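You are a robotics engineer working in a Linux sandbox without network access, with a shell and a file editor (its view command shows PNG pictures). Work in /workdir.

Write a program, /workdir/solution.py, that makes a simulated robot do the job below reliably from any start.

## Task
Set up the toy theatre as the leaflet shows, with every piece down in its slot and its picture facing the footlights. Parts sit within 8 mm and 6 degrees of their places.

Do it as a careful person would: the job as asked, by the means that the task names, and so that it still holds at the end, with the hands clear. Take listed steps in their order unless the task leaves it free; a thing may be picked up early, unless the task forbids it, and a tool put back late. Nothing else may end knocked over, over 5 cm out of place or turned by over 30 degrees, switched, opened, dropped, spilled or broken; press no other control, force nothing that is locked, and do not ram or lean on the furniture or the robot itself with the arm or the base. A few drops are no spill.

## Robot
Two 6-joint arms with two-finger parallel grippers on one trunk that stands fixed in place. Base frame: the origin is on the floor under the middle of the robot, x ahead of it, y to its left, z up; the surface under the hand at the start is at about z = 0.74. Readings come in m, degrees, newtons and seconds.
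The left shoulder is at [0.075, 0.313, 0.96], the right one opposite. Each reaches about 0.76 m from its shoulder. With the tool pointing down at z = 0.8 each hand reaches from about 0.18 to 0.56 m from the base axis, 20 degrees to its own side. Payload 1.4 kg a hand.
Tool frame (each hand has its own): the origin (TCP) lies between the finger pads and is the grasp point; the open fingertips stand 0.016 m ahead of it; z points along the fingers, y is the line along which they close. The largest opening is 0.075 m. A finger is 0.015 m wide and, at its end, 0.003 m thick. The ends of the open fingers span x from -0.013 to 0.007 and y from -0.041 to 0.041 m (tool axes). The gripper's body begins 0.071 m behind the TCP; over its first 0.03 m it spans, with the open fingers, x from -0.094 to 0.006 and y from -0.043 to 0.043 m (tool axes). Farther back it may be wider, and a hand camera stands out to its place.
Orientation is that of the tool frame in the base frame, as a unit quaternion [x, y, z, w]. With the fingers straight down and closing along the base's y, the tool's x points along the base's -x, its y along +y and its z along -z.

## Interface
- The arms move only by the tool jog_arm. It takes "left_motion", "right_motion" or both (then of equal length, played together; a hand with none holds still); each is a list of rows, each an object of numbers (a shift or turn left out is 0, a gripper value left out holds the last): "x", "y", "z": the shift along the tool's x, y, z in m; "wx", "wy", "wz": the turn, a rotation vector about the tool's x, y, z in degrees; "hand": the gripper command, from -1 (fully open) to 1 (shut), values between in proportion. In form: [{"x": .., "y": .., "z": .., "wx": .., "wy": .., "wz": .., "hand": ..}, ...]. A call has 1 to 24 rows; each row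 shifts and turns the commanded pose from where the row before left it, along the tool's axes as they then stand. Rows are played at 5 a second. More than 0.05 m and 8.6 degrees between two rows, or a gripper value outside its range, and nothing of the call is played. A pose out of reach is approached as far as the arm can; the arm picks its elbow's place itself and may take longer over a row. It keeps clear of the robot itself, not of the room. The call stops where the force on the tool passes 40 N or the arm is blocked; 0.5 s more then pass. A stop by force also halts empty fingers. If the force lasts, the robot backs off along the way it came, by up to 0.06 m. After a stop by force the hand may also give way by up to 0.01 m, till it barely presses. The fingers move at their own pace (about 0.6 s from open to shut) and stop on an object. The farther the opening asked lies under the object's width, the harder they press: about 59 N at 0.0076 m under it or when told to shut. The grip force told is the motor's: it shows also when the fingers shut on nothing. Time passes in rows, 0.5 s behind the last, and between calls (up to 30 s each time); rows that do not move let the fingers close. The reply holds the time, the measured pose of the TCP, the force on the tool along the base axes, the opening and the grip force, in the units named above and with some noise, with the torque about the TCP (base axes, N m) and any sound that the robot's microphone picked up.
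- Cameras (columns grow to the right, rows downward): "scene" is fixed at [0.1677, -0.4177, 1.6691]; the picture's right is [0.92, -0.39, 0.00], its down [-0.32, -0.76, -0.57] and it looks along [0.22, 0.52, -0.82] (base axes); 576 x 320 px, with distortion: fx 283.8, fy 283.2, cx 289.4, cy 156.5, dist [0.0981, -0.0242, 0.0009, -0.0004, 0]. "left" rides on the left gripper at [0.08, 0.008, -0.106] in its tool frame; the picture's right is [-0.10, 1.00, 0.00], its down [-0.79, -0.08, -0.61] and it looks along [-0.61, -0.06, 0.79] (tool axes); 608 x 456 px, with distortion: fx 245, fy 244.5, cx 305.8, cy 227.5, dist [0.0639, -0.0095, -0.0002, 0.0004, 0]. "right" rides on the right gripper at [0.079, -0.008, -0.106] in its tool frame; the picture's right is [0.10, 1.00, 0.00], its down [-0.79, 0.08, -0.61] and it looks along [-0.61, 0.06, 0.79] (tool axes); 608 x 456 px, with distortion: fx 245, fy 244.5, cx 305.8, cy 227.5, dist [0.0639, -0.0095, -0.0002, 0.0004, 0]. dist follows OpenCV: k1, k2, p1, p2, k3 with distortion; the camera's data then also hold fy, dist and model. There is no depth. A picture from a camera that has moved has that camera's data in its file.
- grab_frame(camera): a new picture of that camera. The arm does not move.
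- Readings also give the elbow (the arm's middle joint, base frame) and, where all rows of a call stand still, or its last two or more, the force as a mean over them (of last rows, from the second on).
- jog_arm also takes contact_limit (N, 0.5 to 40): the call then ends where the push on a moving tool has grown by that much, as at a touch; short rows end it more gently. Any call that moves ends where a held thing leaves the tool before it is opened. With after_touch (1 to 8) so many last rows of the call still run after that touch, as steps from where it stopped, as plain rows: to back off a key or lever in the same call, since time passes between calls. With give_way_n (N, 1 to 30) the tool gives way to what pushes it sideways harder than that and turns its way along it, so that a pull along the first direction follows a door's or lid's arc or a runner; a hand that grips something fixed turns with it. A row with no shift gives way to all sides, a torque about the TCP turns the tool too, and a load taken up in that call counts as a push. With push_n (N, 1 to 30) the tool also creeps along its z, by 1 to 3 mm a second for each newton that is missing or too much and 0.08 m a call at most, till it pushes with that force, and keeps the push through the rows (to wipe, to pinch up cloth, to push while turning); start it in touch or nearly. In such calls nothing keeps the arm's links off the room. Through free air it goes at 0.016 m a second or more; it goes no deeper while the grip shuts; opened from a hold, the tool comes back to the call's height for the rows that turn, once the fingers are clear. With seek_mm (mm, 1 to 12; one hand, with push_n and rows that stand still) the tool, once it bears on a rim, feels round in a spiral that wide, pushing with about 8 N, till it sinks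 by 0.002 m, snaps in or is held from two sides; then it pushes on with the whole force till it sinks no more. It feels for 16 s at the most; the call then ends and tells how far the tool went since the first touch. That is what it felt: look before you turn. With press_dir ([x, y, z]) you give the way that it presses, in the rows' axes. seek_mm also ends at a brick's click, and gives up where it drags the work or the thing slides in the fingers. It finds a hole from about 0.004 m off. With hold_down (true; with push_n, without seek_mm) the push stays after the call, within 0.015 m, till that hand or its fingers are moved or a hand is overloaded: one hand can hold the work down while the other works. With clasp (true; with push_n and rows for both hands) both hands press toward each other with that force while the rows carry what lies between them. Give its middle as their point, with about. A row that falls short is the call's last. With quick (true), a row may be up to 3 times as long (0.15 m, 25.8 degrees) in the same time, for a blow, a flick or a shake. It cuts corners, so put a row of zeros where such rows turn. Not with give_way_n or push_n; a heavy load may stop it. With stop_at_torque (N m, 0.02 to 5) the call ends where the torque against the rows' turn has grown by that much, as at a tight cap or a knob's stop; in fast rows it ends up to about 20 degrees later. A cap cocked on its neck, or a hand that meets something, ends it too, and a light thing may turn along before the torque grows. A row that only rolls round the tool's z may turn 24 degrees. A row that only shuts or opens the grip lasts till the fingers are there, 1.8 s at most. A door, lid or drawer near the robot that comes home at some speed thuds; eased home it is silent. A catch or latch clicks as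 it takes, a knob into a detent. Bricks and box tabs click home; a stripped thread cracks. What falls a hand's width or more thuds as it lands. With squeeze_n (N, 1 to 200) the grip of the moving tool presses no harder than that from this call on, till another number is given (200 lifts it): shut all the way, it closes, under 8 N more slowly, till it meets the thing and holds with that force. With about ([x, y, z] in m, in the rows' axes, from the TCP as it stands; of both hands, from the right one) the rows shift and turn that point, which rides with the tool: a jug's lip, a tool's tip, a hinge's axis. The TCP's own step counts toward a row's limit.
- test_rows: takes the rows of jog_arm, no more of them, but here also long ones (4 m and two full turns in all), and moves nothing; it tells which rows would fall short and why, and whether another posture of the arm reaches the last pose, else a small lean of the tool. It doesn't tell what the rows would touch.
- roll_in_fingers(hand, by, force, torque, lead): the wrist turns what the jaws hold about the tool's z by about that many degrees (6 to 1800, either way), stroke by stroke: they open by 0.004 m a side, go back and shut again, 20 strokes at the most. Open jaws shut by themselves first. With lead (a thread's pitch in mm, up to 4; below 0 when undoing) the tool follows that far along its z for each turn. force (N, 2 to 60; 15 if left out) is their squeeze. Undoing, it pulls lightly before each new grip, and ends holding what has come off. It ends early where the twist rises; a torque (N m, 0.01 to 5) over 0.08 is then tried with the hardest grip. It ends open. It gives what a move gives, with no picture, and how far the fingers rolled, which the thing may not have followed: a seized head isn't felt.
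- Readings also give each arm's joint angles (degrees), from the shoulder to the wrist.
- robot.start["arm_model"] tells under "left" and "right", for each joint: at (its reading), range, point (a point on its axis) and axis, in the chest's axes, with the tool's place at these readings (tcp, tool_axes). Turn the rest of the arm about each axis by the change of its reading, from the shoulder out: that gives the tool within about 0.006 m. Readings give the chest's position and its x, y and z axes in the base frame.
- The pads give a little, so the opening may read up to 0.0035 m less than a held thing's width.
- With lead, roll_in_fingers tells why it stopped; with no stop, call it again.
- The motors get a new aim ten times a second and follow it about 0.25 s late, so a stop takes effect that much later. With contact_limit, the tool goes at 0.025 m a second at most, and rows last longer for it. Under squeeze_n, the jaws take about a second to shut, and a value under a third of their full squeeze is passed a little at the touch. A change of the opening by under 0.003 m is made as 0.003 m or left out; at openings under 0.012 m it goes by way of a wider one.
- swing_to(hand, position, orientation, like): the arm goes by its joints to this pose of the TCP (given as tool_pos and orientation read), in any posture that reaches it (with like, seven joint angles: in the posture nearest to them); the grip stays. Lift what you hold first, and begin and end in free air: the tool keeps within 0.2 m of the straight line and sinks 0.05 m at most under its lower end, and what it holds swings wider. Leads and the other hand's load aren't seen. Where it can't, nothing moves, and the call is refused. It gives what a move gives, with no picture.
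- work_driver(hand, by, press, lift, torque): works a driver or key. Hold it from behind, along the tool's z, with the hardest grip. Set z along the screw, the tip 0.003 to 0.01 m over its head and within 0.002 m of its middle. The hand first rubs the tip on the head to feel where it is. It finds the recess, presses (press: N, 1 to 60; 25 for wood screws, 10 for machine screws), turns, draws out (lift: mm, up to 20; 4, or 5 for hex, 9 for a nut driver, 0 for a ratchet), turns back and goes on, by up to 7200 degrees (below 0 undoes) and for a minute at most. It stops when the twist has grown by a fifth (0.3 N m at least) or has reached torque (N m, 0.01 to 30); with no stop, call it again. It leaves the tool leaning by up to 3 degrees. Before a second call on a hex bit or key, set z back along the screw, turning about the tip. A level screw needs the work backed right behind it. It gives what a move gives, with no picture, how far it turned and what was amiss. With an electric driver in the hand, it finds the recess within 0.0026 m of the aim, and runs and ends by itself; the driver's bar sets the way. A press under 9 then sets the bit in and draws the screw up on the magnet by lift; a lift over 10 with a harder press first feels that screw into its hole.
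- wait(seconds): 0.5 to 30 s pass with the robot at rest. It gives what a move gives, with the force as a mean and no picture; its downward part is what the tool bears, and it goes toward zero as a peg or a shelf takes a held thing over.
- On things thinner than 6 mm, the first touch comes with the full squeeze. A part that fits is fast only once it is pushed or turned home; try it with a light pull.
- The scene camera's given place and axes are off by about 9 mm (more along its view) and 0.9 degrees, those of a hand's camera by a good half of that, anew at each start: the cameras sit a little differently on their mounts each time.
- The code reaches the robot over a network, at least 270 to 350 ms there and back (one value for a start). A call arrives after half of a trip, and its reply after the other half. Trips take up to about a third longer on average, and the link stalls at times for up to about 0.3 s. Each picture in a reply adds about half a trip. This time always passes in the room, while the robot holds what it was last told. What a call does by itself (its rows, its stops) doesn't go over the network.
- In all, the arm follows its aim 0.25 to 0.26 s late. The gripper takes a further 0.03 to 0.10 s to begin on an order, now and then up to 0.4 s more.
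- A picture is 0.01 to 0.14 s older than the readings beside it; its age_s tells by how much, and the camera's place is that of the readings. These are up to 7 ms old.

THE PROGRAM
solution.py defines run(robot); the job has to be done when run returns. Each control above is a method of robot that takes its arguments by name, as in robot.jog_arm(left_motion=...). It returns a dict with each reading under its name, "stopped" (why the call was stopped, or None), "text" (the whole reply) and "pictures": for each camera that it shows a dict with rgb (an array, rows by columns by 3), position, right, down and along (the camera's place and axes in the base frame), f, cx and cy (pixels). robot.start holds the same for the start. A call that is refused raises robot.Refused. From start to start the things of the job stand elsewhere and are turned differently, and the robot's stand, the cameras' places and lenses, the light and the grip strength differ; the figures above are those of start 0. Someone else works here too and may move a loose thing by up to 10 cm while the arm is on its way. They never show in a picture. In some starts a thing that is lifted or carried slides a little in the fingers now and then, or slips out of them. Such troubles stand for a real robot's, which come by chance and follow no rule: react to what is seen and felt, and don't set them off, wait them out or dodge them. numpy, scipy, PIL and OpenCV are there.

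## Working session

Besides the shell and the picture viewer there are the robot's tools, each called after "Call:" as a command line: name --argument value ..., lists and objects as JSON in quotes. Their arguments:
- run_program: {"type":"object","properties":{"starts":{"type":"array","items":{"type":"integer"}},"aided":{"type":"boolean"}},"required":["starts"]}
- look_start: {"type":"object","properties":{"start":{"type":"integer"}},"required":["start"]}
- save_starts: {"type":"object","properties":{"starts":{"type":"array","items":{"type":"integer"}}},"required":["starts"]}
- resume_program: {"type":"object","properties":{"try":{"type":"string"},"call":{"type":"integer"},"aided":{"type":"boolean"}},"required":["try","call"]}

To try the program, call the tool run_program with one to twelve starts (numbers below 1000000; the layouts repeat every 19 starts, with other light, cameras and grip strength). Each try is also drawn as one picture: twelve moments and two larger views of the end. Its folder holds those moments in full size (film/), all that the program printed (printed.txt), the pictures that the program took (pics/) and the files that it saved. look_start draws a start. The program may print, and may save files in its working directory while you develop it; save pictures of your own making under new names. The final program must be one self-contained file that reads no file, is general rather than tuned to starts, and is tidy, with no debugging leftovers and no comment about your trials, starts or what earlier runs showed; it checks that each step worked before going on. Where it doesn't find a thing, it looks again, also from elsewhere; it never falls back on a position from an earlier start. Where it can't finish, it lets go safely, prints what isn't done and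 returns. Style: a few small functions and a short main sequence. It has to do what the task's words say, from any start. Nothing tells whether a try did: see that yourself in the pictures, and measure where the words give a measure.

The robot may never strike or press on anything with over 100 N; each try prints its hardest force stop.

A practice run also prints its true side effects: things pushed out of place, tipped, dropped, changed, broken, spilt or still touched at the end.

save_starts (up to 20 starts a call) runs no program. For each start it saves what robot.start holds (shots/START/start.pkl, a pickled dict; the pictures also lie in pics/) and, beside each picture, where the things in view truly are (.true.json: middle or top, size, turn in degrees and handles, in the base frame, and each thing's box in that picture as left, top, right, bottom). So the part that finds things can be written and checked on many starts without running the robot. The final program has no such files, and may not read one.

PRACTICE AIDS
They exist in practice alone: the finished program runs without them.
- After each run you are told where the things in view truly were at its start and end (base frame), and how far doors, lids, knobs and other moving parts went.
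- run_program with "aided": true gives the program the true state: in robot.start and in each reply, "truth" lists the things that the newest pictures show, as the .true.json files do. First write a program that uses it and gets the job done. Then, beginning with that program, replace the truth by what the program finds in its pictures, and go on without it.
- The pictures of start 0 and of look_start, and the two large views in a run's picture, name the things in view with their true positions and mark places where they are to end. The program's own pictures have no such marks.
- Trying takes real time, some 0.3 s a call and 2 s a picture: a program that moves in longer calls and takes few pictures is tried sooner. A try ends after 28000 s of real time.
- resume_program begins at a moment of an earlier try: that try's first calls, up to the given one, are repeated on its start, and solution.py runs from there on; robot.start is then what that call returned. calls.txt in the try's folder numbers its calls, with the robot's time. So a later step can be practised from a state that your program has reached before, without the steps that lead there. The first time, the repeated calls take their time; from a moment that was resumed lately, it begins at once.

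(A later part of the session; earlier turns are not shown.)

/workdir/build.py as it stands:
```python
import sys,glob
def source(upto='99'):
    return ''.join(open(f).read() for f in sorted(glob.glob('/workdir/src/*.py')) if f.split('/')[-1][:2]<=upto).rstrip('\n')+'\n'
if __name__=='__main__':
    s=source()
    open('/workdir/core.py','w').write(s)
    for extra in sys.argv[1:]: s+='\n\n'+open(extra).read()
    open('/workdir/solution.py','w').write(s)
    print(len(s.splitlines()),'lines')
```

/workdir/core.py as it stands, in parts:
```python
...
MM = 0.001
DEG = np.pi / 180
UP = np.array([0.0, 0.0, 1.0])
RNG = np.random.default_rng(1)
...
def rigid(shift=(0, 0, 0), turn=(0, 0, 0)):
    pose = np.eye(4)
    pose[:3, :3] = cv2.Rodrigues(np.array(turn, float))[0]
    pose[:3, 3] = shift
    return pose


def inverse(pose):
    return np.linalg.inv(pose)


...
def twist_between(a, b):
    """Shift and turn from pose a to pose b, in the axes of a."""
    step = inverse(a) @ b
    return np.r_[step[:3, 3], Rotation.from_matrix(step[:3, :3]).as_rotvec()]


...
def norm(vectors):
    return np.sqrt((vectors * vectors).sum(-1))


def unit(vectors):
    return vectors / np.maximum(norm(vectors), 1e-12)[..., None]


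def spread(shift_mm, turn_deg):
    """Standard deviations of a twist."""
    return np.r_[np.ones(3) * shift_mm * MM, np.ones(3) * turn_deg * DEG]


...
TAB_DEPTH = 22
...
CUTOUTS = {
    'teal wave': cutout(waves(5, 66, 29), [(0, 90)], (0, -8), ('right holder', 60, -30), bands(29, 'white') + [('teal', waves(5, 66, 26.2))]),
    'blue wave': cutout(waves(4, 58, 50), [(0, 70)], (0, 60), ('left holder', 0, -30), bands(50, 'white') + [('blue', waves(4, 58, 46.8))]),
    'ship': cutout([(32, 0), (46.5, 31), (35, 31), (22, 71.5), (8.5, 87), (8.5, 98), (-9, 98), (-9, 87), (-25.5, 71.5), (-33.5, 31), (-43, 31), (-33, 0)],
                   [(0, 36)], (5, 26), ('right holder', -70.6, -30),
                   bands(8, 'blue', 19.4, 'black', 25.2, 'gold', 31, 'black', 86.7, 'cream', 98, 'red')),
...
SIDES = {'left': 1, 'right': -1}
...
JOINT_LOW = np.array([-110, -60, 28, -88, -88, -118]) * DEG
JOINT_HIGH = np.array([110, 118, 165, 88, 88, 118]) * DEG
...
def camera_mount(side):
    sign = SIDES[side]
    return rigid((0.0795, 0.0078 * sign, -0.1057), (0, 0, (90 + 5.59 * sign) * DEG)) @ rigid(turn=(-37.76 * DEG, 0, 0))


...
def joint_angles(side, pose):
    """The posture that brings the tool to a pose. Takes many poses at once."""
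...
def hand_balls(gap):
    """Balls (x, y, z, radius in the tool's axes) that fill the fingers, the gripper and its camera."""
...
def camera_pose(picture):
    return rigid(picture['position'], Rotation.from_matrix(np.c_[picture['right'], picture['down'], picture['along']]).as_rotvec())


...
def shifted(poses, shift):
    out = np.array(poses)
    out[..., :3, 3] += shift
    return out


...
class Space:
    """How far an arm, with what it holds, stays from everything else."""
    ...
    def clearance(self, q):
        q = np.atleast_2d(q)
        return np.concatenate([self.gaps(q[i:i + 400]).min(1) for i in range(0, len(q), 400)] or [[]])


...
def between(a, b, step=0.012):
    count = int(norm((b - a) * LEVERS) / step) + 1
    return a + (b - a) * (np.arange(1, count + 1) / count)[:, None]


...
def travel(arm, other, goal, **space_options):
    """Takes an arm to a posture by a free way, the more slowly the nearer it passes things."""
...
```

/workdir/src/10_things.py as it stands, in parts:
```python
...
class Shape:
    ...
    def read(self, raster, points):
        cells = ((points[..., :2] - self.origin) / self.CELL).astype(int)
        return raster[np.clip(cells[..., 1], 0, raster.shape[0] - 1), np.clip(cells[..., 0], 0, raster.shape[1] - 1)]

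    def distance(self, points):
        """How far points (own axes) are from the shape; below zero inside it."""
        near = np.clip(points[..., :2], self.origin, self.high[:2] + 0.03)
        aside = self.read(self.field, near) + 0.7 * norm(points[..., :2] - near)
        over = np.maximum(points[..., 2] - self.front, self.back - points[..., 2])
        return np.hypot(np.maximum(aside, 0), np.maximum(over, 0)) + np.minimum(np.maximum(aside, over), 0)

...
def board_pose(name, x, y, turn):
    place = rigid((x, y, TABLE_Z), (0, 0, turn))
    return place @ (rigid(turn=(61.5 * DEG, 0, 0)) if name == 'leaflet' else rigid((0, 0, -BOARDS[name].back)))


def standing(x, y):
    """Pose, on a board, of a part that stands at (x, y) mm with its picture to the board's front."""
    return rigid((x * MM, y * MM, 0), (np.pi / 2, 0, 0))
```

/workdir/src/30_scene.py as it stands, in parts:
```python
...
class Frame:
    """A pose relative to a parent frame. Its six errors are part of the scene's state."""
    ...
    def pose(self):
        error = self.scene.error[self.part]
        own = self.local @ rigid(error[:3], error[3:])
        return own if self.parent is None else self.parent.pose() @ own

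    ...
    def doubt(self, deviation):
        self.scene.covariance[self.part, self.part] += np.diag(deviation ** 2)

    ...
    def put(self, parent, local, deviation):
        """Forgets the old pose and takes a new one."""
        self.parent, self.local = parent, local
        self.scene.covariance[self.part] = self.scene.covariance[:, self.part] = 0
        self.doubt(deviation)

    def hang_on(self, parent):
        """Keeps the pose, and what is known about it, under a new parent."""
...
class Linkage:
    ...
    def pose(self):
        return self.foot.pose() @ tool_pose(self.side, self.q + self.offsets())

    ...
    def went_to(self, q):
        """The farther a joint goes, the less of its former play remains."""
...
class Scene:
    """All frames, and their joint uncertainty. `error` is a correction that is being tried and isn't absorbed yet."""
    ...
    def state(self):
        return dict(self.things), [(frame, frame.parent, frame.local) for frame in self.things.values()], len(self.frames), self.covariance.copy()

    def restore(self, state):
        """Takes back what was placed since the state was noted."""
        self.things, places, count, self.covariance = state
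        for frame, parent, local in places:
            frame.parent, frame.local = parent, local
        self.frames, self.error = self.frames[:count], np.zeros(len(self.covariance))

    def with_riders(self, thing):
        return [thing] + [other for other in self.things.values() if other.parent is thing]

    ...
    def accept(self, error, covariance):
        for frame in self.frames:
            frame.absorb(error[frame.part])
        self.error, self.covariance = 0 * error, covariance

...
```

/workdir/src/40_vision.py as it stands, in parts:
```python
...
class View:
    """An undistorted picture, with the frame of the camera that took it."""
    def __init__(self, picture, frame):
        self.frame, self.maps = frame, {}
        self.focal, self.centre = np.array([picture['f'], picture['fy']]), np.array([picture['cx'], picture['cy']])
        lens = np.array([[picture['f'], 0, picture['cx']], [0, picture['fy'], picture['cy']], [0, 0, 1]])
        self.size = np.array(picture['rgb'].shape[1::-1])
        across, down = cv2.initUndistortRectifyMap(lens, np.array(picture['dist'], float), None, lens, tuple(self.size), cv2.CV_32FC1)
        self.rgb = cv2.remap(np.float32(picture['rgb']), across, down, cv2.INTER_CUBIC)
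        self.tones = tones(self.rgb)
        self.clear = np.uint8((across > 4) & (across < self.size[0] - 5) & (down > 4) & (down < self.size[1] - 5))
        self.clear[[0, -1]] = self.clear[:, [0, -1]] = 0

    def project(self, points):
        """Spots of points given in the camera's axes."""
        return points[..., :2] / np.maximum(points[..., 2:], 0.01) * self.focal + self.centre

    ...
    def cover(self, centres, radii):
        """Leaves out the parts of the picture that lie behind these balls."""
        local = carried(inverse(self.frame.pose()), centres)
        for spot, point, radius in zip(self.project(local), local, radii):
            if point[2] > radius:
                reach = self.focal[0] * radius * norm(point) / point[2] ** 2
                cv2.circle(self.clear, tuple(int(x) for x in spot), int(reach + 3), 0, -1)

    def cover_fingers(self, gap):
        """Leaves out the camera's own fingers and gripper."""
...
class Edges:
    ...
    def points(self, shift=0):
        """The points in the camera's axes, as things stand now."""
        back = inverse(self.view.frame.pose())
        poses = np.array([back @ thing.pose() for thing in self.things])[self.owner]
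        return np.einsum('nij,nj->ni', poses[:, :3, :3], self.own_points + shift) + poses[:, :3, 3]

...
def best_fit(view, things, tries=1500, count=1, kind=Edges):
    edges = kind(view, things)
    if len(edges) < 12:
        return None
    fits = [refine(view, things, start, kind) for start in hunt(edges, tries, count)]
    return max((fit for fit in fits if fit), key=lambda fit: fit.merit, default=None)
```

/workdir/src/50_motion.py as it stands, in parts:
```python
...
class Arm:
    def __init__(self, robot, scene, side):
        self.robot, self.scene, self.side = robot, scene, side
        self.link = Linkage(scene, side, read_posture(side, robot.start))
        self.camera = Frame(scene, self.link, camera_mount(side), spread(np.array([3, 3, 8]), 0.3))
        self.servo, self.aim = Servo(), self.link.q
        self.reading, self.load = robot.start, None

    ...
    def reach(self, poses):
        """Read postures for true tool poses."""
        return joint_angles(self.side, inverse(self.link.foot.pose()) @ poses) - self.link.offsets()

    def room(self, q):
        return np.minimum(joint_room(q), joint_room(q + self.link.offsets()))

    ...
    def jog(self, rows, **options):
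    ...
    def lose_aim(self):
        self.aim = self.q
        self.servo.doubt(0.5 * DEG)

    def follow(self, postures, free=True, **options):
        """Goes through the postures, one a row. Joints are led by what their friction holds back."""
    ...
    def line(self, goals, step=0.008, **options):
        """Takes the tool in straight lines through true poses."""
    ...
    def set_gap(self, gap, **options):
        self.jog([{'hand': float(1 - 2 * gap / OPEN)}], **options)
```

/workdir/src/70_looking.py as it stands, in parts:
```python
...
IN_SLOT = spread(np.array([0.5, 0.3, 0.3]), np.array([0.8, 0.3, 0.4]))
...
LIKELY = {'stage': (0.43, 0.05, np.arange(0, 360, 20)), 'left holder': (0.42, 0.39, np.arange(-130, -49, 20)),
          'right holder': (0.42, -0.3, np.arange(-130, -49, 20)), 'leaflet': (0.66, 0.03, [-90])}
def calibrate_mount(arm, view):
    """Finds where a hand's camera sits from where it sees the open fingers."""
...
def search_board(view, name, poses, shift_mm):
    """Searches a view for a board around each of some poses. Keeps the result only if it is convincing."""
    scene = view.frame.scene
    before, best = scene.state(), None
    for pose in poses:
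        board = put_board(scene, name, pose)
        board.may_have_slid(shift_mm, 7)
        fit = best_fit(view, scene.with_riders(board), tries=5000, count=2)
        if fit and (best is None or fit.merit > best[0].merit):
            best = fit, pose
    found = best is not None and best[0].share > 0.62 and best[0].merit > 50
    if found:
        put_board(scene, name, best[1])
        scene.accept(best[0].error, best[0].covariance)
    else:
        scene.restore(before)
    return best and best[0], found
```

```bash
cd /workdir && python3 - <<'EOF'
s=open('src/70_looking.py').read()
s=s.replace("""    found = best is not None and best[0].share > 0.62 and best[0].merit > 50
""","""    found = best is not None and best[0].share > 0.68 and best[0].merit > (28 if name == 'leaflet' else 45)
""").replace("    return best and best[0], found\n","    return found\n")
s+='''
class Workshop:
    """The robot, and all that is known of its surroundings."""

    def __init__(self, robot):
        self.robot, self.scene = robot, Scene()
        self.things = self.scene.things
        self.arms = {side: Arm(robot, self.scene, side) for side in SIDES}
        self.mast = Frame(self.scene, None, np.eye(4), np.zeros(6))
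        self.overhead = Frame(self.scene, self.mast, np.eye(4), spread(np.array([5, 5, 10]), 0.6))

    def other(self, arm):
        return next(other for other in self.arms.values() if other is not arm)

    def view(self, camera, picture=None):
        picture = picture or self.robot.grab_frame(camera=camera)['pictures'][camera]
        arm = self.arms.get(camera)
        if arm:
            arm.link.went_to(joint_angles(camera, camera_pose(picture) @ inverse(camera_mount(camera))))
            view = View(picture, arm.camera)
            arm.calibrated = arm.calibrated or (arm.load is None and calibrate_mount(arm, view))
            view.cover_fingers(arm.gap)
        else:
            self.mast.local = camera_pose(picture)
            view = View(picture, self.overhead)
        for other in self.arms.values():
            if other is not arm:
                view.cover(*other.balls())
        return view

    def look(self, camera, picture=None):
        """Takes a picture and learns from it. The view that is returned tells, for each thing, how well it matched."""
        view = self.view(camera, picture)
        groups = [self.scene.with_riders(thing) for thing in self.things.values() if thing.parent not in self.things.values()]
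        for count, group in sorted(((len(Edges(view, group)), group) for group in groups), key=lambda pair: -pair[0]):
            fit = best_fit(view, group) if count >= 20 else None
            if fit and fit.share > 0.55:
                self.scene.accept(fit.error, fit.covariance)
            view.fits[group[0].name] = fit
        for name, (x, y, turns) in LIKELY.items():
            if name not in self.things:
                search_board(view, name, [board_pose(name, x, y, turn * DEG) for turn in turns], 70)
        return view

    def go(self, arm, q, **space_options):
        travel(arm, self.other(arm), q, **space_options)

'''
open('src/70_looking.py','w').write(s)
s=open('src/50_motion.py').read()
s=s.replace("self.reading, self.load = robot.start, None","self.reading, self.load, self.calibrated = robot.start, None, False")
open('src/50_motion.py','w').write(s)
s=open('src/40_vision.py').read()
s=s.replace("self.frame, self.maps = frame, {}","self.frame, self.maps, self.fits = frame, {}, {}")
open('src/40_vision.py','w').write(s)
s=open('src/30_scene.py').read()
s=s.replace("""        return dict(self.things), [(frame, frame.parent, frame.local) for frame in self.things.values()], len(self.frames), self.covariance.copy()""",
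"""        return [(frame, frame.parent, frame.local) for frame in self.things.values()], len(self.frames), self.covariance.copy()""")
s=s.replace("""        self.things, places, count, self.covariance = state
        for frame, parent, local in places:
            frame.parent, frame.local = parent, local
""","""        places, count, self.covariance = state
        self.things.clear()
        for frame, parent, local in places:
            self.things[frame.name], frame.parent, frame.local = frame, parent, local
""")
open('src/30_scene.py','w').write(s)
EOF
cat > src/80_grips.py <<'EOF'

# ---------------------------------------------------------------- choosing grips

AJAR = 0.022
LIFT = (TAB_DEPTH + 12) * MM


def face_grips(piece):
    """Tool poses, in a cutout's axes, that pinch it by its faces; and what speaks against each."""
    shape = piece.shape
    step = 0.008 if len(piece.tabs) > 1 else 0.004
    spots = np.stack(np.meshgrid(np.arange(-0.128, 0.129, step), np.arange(0.008, 0.19, 0.004), [0.0]), -1).reshape(-1, 3)
    depth = -shape.read(shape.field, spots)
    spots = spots[(depth > -0.002) & (depth < 0.016)]
    pad = np.stack(np.meshgrid([-0.009, -0.003, 0.003], [0.0], [-0.006, 0.001, 0.008, 0.014]), -1).reshape(-1, 3)
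    hand = hand_balls(0.005)
    grips, faults = [], []
    for slant in np.arange(-110, 111, 10) * DEG:
        for flip in (1, -1):
            z, y = np.array([np.sin(slant), -np.cos(slant), 0]), np.array([0, 0, flip])
            turn = np.c_[np.cross(y, z), y, z]
            on_it = shape.read(shape.field, spots[:, None] + pad @ turn.T) < -0.001
            balls = spots[:, None] + hand[:, :3] @ turn.T
            body = (shape.distance(balls) - hand[:, 3])[:, hand[:, 2] < -0.06].min(1)
            over_foot = (balls[..., 1] - hand[:, 3]).min(1)
            for i in np.flatnonzero((on_it.mean(1) > 0.65) & on_it[:, 4].astype(bool) & (body > 0.01) & (over_foot > 0.006)):
                grips.append(rigid(spots[i], Rotation.from_matrix(turn).as_rotvec()))
                faults.append(2 * (1 - on_it[i].mean()) + abs(slant) + 12 * abs(spots[i, 0]))
    return np.array(grips), np.array(faults)


def workable(space, pose, grips, lift=LIFT):
    """For each grip on a thing at this pose: the least clearance there and lifted; below zero where the arm doesn't reach."""
    arm, result = space.arm, np.full(len(grips), -1.0)
    low, high = (arm.reach(shifted(pose @ grips, UP * z)) for z in (0, lift))
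    reached = np.flatnonzero(np.minimum(arm.room(low), arm.room(high)) > 3 * DEG)
    result[reached] = np.minimum(space.clearance(low[reached]), space.clearance(high[reached]))
    return result

EOF
cat > dev.py <<'EOF'
import pickle, time as _time, os, traceback
np.set_printoptions(linewidth=200, suppress=True, precision=2)
class Recorder:
    def __init__(self, robot):
        self.robot, self.start, self.Refused, self.log, self.t = robot, robot.start, robot.Refused, [('start', {}, self.strip(robot.start))], 0
    def strip(self, r):
        return dict(r, pictures={c: {k: v for k, v in p.items() if k != 'rgb'} for c, p in r.get('pictures', {}).items()})
    def __getattr__(self, name):
        def call(**kw):
            try: r = getattr(self.robot, name)(**kw)
            except self.robot.Refused as e:
                self.log.append((name, kw, dict(refused=str(e)))); raise
            self.log.append((name, kw, self.strip(r))); self.t = r.get('time_s', self.t)
            return r
        return call
    def save(self): pickle.dump(self.log, open('log.pkl', 'wb'))
def overlay(view, name):
    im = cv2.resize(np.uint8(np.clip(view.rgb * (0.7 + 0.3 * view.clear[..., None]), 0, 255)), None, fx=1.5, fy=1.5, interpolation=cv2.INTER_CUBIC)
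    for f in view.fits.values():
        if f:
            for s, g in zip(view.project(f.edges.points()), f.good):
                cv2.circle(im, (int((s[0] + .5) * 24 - 8), int((s[1] + .5) * 24 - 8)), 10, (0, 255, 0) if g else (255, 0, 255), -1, cv2.LINE_AA, 4)
    cv2.imwrite(name, im[..., ::-1], [cv2.IMWRITE_JPEG_QUALITY, 90])
_look = Workshop.look
def _logged_look(self, camera, *a, **k):
    view = _look(self, camera, *a, **k); n = len(self.robot.log) - 1
    say(f'look {camera}', ' '.join(f'{m[:7]}:{f.share:.2f}/{len(f.good)}' for m, f in view.fits.items() if f))
    overlay(view, f'v{n:03d}_{camera}.jpg')
    return view
Workshop.look = _logged_look
_REC = []
def say(*a):
    r = _REC[0]
    with open('dev.txt', 'a') as f: print(f'[{len(r.log) - 1} {r.t:.0f}s]', *a, file=f)
def mmdeg(t): return np.round(t / spread(1, 1), 1)
def recorded(body):
    def run(robot):
        rec = Recorder(robot); _REC[:] = [rec]; t = _time.time()
        try: body(rec)
        except Exception: say(traceback.format_exc()); print(traceback.format_exc()[-600:])
        rec.save(); print('calls', len(rec.log), 'real', round(_time.time() - t), 'cpu', round(_time.process_time()))
    return run
EOF
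cat > exp1.py <<'EOF'
def high(side, swing, roll): return np.array([-SIDES[side] * swing, -8, 95, 80, 0, -SIDES[side] * roll]) * DEG
def survey(shop):
    for c in ('left', 'right', 'scene'): shop.look(c, shop.robot.start['pictures'][c])
    for arm in shop.arms.values():
        for sw, ro in ((45, 60), (10, 80), (-15, -30)):
            arm.follow(between(arm.q, high(arm.side, sw, ro), 0.04)); shop.look(arm.side)
        say(arm.side, arm.link.errors[:6] / DEG, mmdeg(twist_between(np.eye(4), arm.link.foot.local)))
def view_at(arm, space, target, facing, dist=0.2, n=30000):
    Q = RNG.uniform(JOINT_LOW + 6 * DEG, JOINT_HIGH - 6 * DEG, (n * 10, 6)); Q[:, 0] = RNG.uniform(-90, 90, len(Q)) * DEG
    C = arm.pose(Q) @ arm.camera.local; d = target - C[:, :3, 3]; l = np.einsum('ni,nij->nj', d, C[:, :3, :3])
    uv = l[:, :2] / np.maximum(l[:, 2:], .01)
    cost = abs(norm(d) - dist) * 10 + 2 * norm(uv - [0, -.45]) + 2 * norm(unit(d) + facing) + 100 * (l[:, 2] < .05)
    Q = Q[np.argsort(cost)[:1500]]; return Q[np.argmax(space.clearance(Q) > 0.03)]
def take(shop, name, side):
    arm = shop.arms[side]; thing = shop.things[name]; piece = CUTOUTS[name]
    G, fault = face_grips(piece); seat = shop.things['stage'].pose() @ standing(*piece.seat)
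    sp = Space(arm, None, AJAR, without=[thing]); c = np.minimum(workable(sp, thing.pose(), G), workable(sp, seat, G))
    i = np.argmin(fault + 100 * (c < 0.003) - 60 * np.minimum(c, 0.02)); g = G[i]; say(name, 'grip', g[:3, 3] / MM, g[:3, 2], c[i], (c > .003).sum())
    arm.set_gap(AJAR); shop.go(arm, arm.reach(thing.pose() @ g @ rigid((0, 0, -0.045)))); shop.look(side)
    arm.line([thing.pose() @ g @ rigid((0, 0, -0.035)), thing.pose() @ g]); say('at grip', mmdeg(twist_between(thing.pose() @ g, arm.pose())))
    shop.look(side); say('seen', mmdeg(twist_between(thing.pose() @ g, arm.pose())))
    arm.set_gap(0); say('shut', arm.gap, mmdeg(twist_between(thing.pose() @ g, arm.pose())))
    shop.look(side); say('seen', mmdeg(twist_between(thing.pose() @ g, arm.pose())))
    thing.hang_on(arm.link); arm.load = thing; thing.doubt(spread(.3, .3))
    for z in (0.012, 0.012, 0.014):
        goal = shifted(arm.pose(), UP * z); arm.line(goal, 0.004, free=False); say('lift', mmdeg(twist_between(goal, arm.pose())), arm.reading[side + '_force'])
    shop.look(side)
    return arm, thing, piece
def body(robot):
    shop = Workshop(robot); survey(shop)
    for name, side in (('blue wave', 'left'), ('cliff', 'right')):
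        arm, thing, piece = take(shop, name, side); other = shop.other(arm)
        def seat(): return shop.things['stage'].pose() @ standing(*piece.seat)
        def tool(z=0, x=0, y=0, tilt=0): return seat() @ rigid((x * MM, (z + TAB_DEPTH) * MM, y * MM), (0, 0, tilt * DEG)) @ inverse(thing.local)
        def where(): return mmdeg(twist_between(seat() @ rigid((0, TAB_DEPTH * MM, 0)), thing.pose()))
        shop.go(arm, arm.reach(tool(15))); shop.look(side); say('above', where())
        shop.go(other, view_at(other, Space(other, arm), thing.pose()[:3, 3], unit(thing.pose()[:3, 2] + 0.5 * UP), 0.2))
        shop.look(other.side); say('observed', where())
        for x, y in ((0, 0), (2, 1.5), (-1.5, -2)):
            arm.line([tool(12, x, y), tool(2, x, y)], 0.004); say('low', where())
            shop.look(side); say('seen', where()); shop.look(other.side); say('observed', where())
            p0 = arm.pose(); down = arm.pose()[:3, :3].T @ -UP
            arm.jog([{}] * 4, push_n=8, seek_mm=5, press_dir=[float(v) for v in down]); arm.lose_aim()
            say('seek', where(), arm.reading[side + '_force'], [l for l in arm.reading['text'].split('\n') if not l.startswith(('left_', 'right_', 'chest', 'head'))])
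            shop.look(other.side); say('observed', where())
            arm.line(shifted(arm.pose(), UP * 0.04), 0.005, free=False); say('out', where(), arm.reading[side + '_force'])
            arm.line(tool(18), 0.004); say('up', where())
        arm.line([tool(12), tool(2)], 0.004)
        arm.jog([{}] * 4, push_n=8, seek_mm=5, press_dir=[float(v) for v in down]); arm.lose_aim(); say('seek', where())
        arm.set_gap(AJAR); thing.put(shop.things['stage'], standing(*piece.seat), IN_SLOT); arm.load = None
        arm.line(arm.pose() @ rigid((0, 0, -0.05)), free=False); shop.look(other.side)
        for a in (other, arm): shop.go(a, high(a.side, -15, -30))
run = recorded(body)
EOF
cat > mock.py <<'EOF'
"""Kinematic mock with synthetic pictures, for shaking out bugs before real tries."""
import numpy as np, pickle, json, cv2
class Refused(Exception): pass
class Mock:
    Refused=Refused
    def __init__(s,C,start):
        s.C=C; s.start=pickle.load(open(f'/workdir/shots/{start}/start.pkl','rb')); s.r=dict(s.start); s.t=0
        s.T={c:C['tool_pose'](c,C['read_posture'](c,s.start)) for c in ('left','right')}
    def jog_arm(s,**k):
        C=s.C
        for c in s.T:
            for row in k.get(c+'_motion',[]):
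                g=lambda n:row.get(n,0); s.t+=.2
                s.T[c]=s.T[c]@C['rigid']((g('x'),g('y'),g('z')),np.radians([g('wx'),g('wy'),g('wz')]))
                if 'hand' in row: s.r[c+'_finger_gap']=max(.005,(1-row['hand'])*.0375)
            q=np.degrees(C['joint_angles'](c,s.T[c])); sg=C['SIDES'][c]
            s.r[c+'_joint angles']=[-sg*q[0],q[1],0,q[2],q[3],90+sg*q[4],-sg*q[5]]; s.r[c+'_tool_pos']=s.T[c][:3,3]
        s.r.update(time_s=s.t,pictures={},text='',stopped=None); return dict(s.r)
    def grab_frame(s,camera):
        p=dict(s.start['pictures'][camera]); p['rgb']=p['rgb']*0
        if camera!='scene':
            T=s.T[camera]@s.C['camera_mount'](camera); p.update(position=T[:3,3],right=T[:3,0],down=T[:3,1],along=T[:3,2])
        return dict(pictures={camera:p})
if __name__=='__main__':
    import sys,os,shutil
    shutil.rmtree('/workdir/tmp/mock',ignore_errors=True); os.makedirs('/workdir/tmp/mock'); os.chdir('/workdir/tmp/mock')
    C={}; exec(compile(open('/workdir/solution.py').read(),'/workdir/solution.py','exec'),C); C['run'](Mock(C,int(sys.argv[1])))
EOF
python3 build.py dev.py exp1.py && python3 mock.py 13 && grep -v look tmp/mock/dev.txt | head -40
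```

```text
1253 lines
Traceback (most recent call last):
  File "/workdir/solution.py", line 1195, in run
    try: body(rec)
         ~~~~^^^^^
  File "/workdir/solution.py", line 1246, in body
    arm.line(shifted(arm.pose(), UP * 0.04), 0.005, free=False); say('out', where(), arm.reading[side + '_force'])
    ~~~~~~~~^^^^^^^^^^^^^^^^^^^^^^^^^^^^^^^^^^^^^^^^^^^^^^^^^^^
  File "/workdir/solution.py", line 855, in line
    raise Trouble(f'a short move is beyond the {self.side} arm')
Trouble: a short move is beyond the left arm

calls 35 real 18 cpu 35
[6 6s] left [ 0.2   0.27  0.16  2.26 -0.82 -2.44] [10.2  4.   0.3 -0.   0.1  0. ]
[12 12s] right [-0.01  0.24  0.17  2.15  1.18  0.01] [6.6 0.  0.1 0.  0.  0. ]
[12 12s] blue wave grip [ 0. 36.  0.] [ 0. -1.  0.] 0.006144303814131835 257
[16 17s] at grip [-0.3 -0.3  0.6  0.2 -0.3  0.1]
[17 17s] seen [-0.3 -0.3  0.6  0.2 -0.3  0.1]
[18 18s] shut 0.005 [-0.3 -0.3  0.6  0.2 -0.3  0.1]
[19 18s] seen [-0.3 -0.3  0.6  0.2 -0.3  0.1]
[20 18s] lift [-1.5  3.3 -4.  -0.8 -0.3 -0.2] [0.4, -0.3, 0.5]
[21 19s] lift [-1.5  3.  -4.1 -0.8 -0.3 -0.2] [0.4, -0.3, 0.5]
[22 20s] lift [-1.5  2.7 -4.2 -0.8 -0.3 -0.2] [0.4, -0.3, 0.5]
[27 30s] above [ 2.8 16.5  3.2 -0.2  0.5  0.3]
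[29 34s] observed [ 2.8 16.5  3.2 -0.2  0.5  0.3]
[30 35s] low [-1.5  6.6 -4.5  0.7 -0.4  0.3]
[31 35s] seen [-1.5  6.6 -4.5  0.7 -0.4  0.3]
[32 35s] observed [-1.5  6.6 -4.5  0.7 -0.4  0.3]
[33 36s] seek [-1.5  6.6 -4.5  0.7 -0.4  0.3] [0.4, -0.3, 0.5] ['']
[34 36s] observed [-1.5  6.6 -4.5  0.7 -0.4  0.3]
[34 36s] Traceback (most recent call last):
  File "/workdir/solution.py", line 1195, in run
    try: body(rec)
         ~~~~^^^^^
  File "/workdir/solution.py", line 1246, in body
    arm.line(shifted(arm.pose(), UP * 0.04), 0.005, free=False); say('out', where(), arm.reading[side + '_force'])
    ~~~~~~~~^^^^^^^^^^^^^^^^^^^^^^^^^^^^^^^^^^^^^^^^^^^^^^^^^^^
  File "/workdir/solution.py", line 855, in line
    raise Trouble(f'a short move is beyond the {self.side} arm')
Trouble: a short move is beyond the left arm
```

```bash
cd /workdir && wc -l src/*.py dev.py exp1.py mock.py
```

```text
   65 src/00_head.py
  197 src/10_things.py
  113 src/20_arm.py
  150 src/30_scene.py
  226 src/40_vision.py
  109 src/50_motion.py
  162 src/60_paths.py
   94 src/70_looking.py
   39 src/80_grips.py
   42 dev.py
   53 exp1.py
   27 mock.py
 1277 total
```

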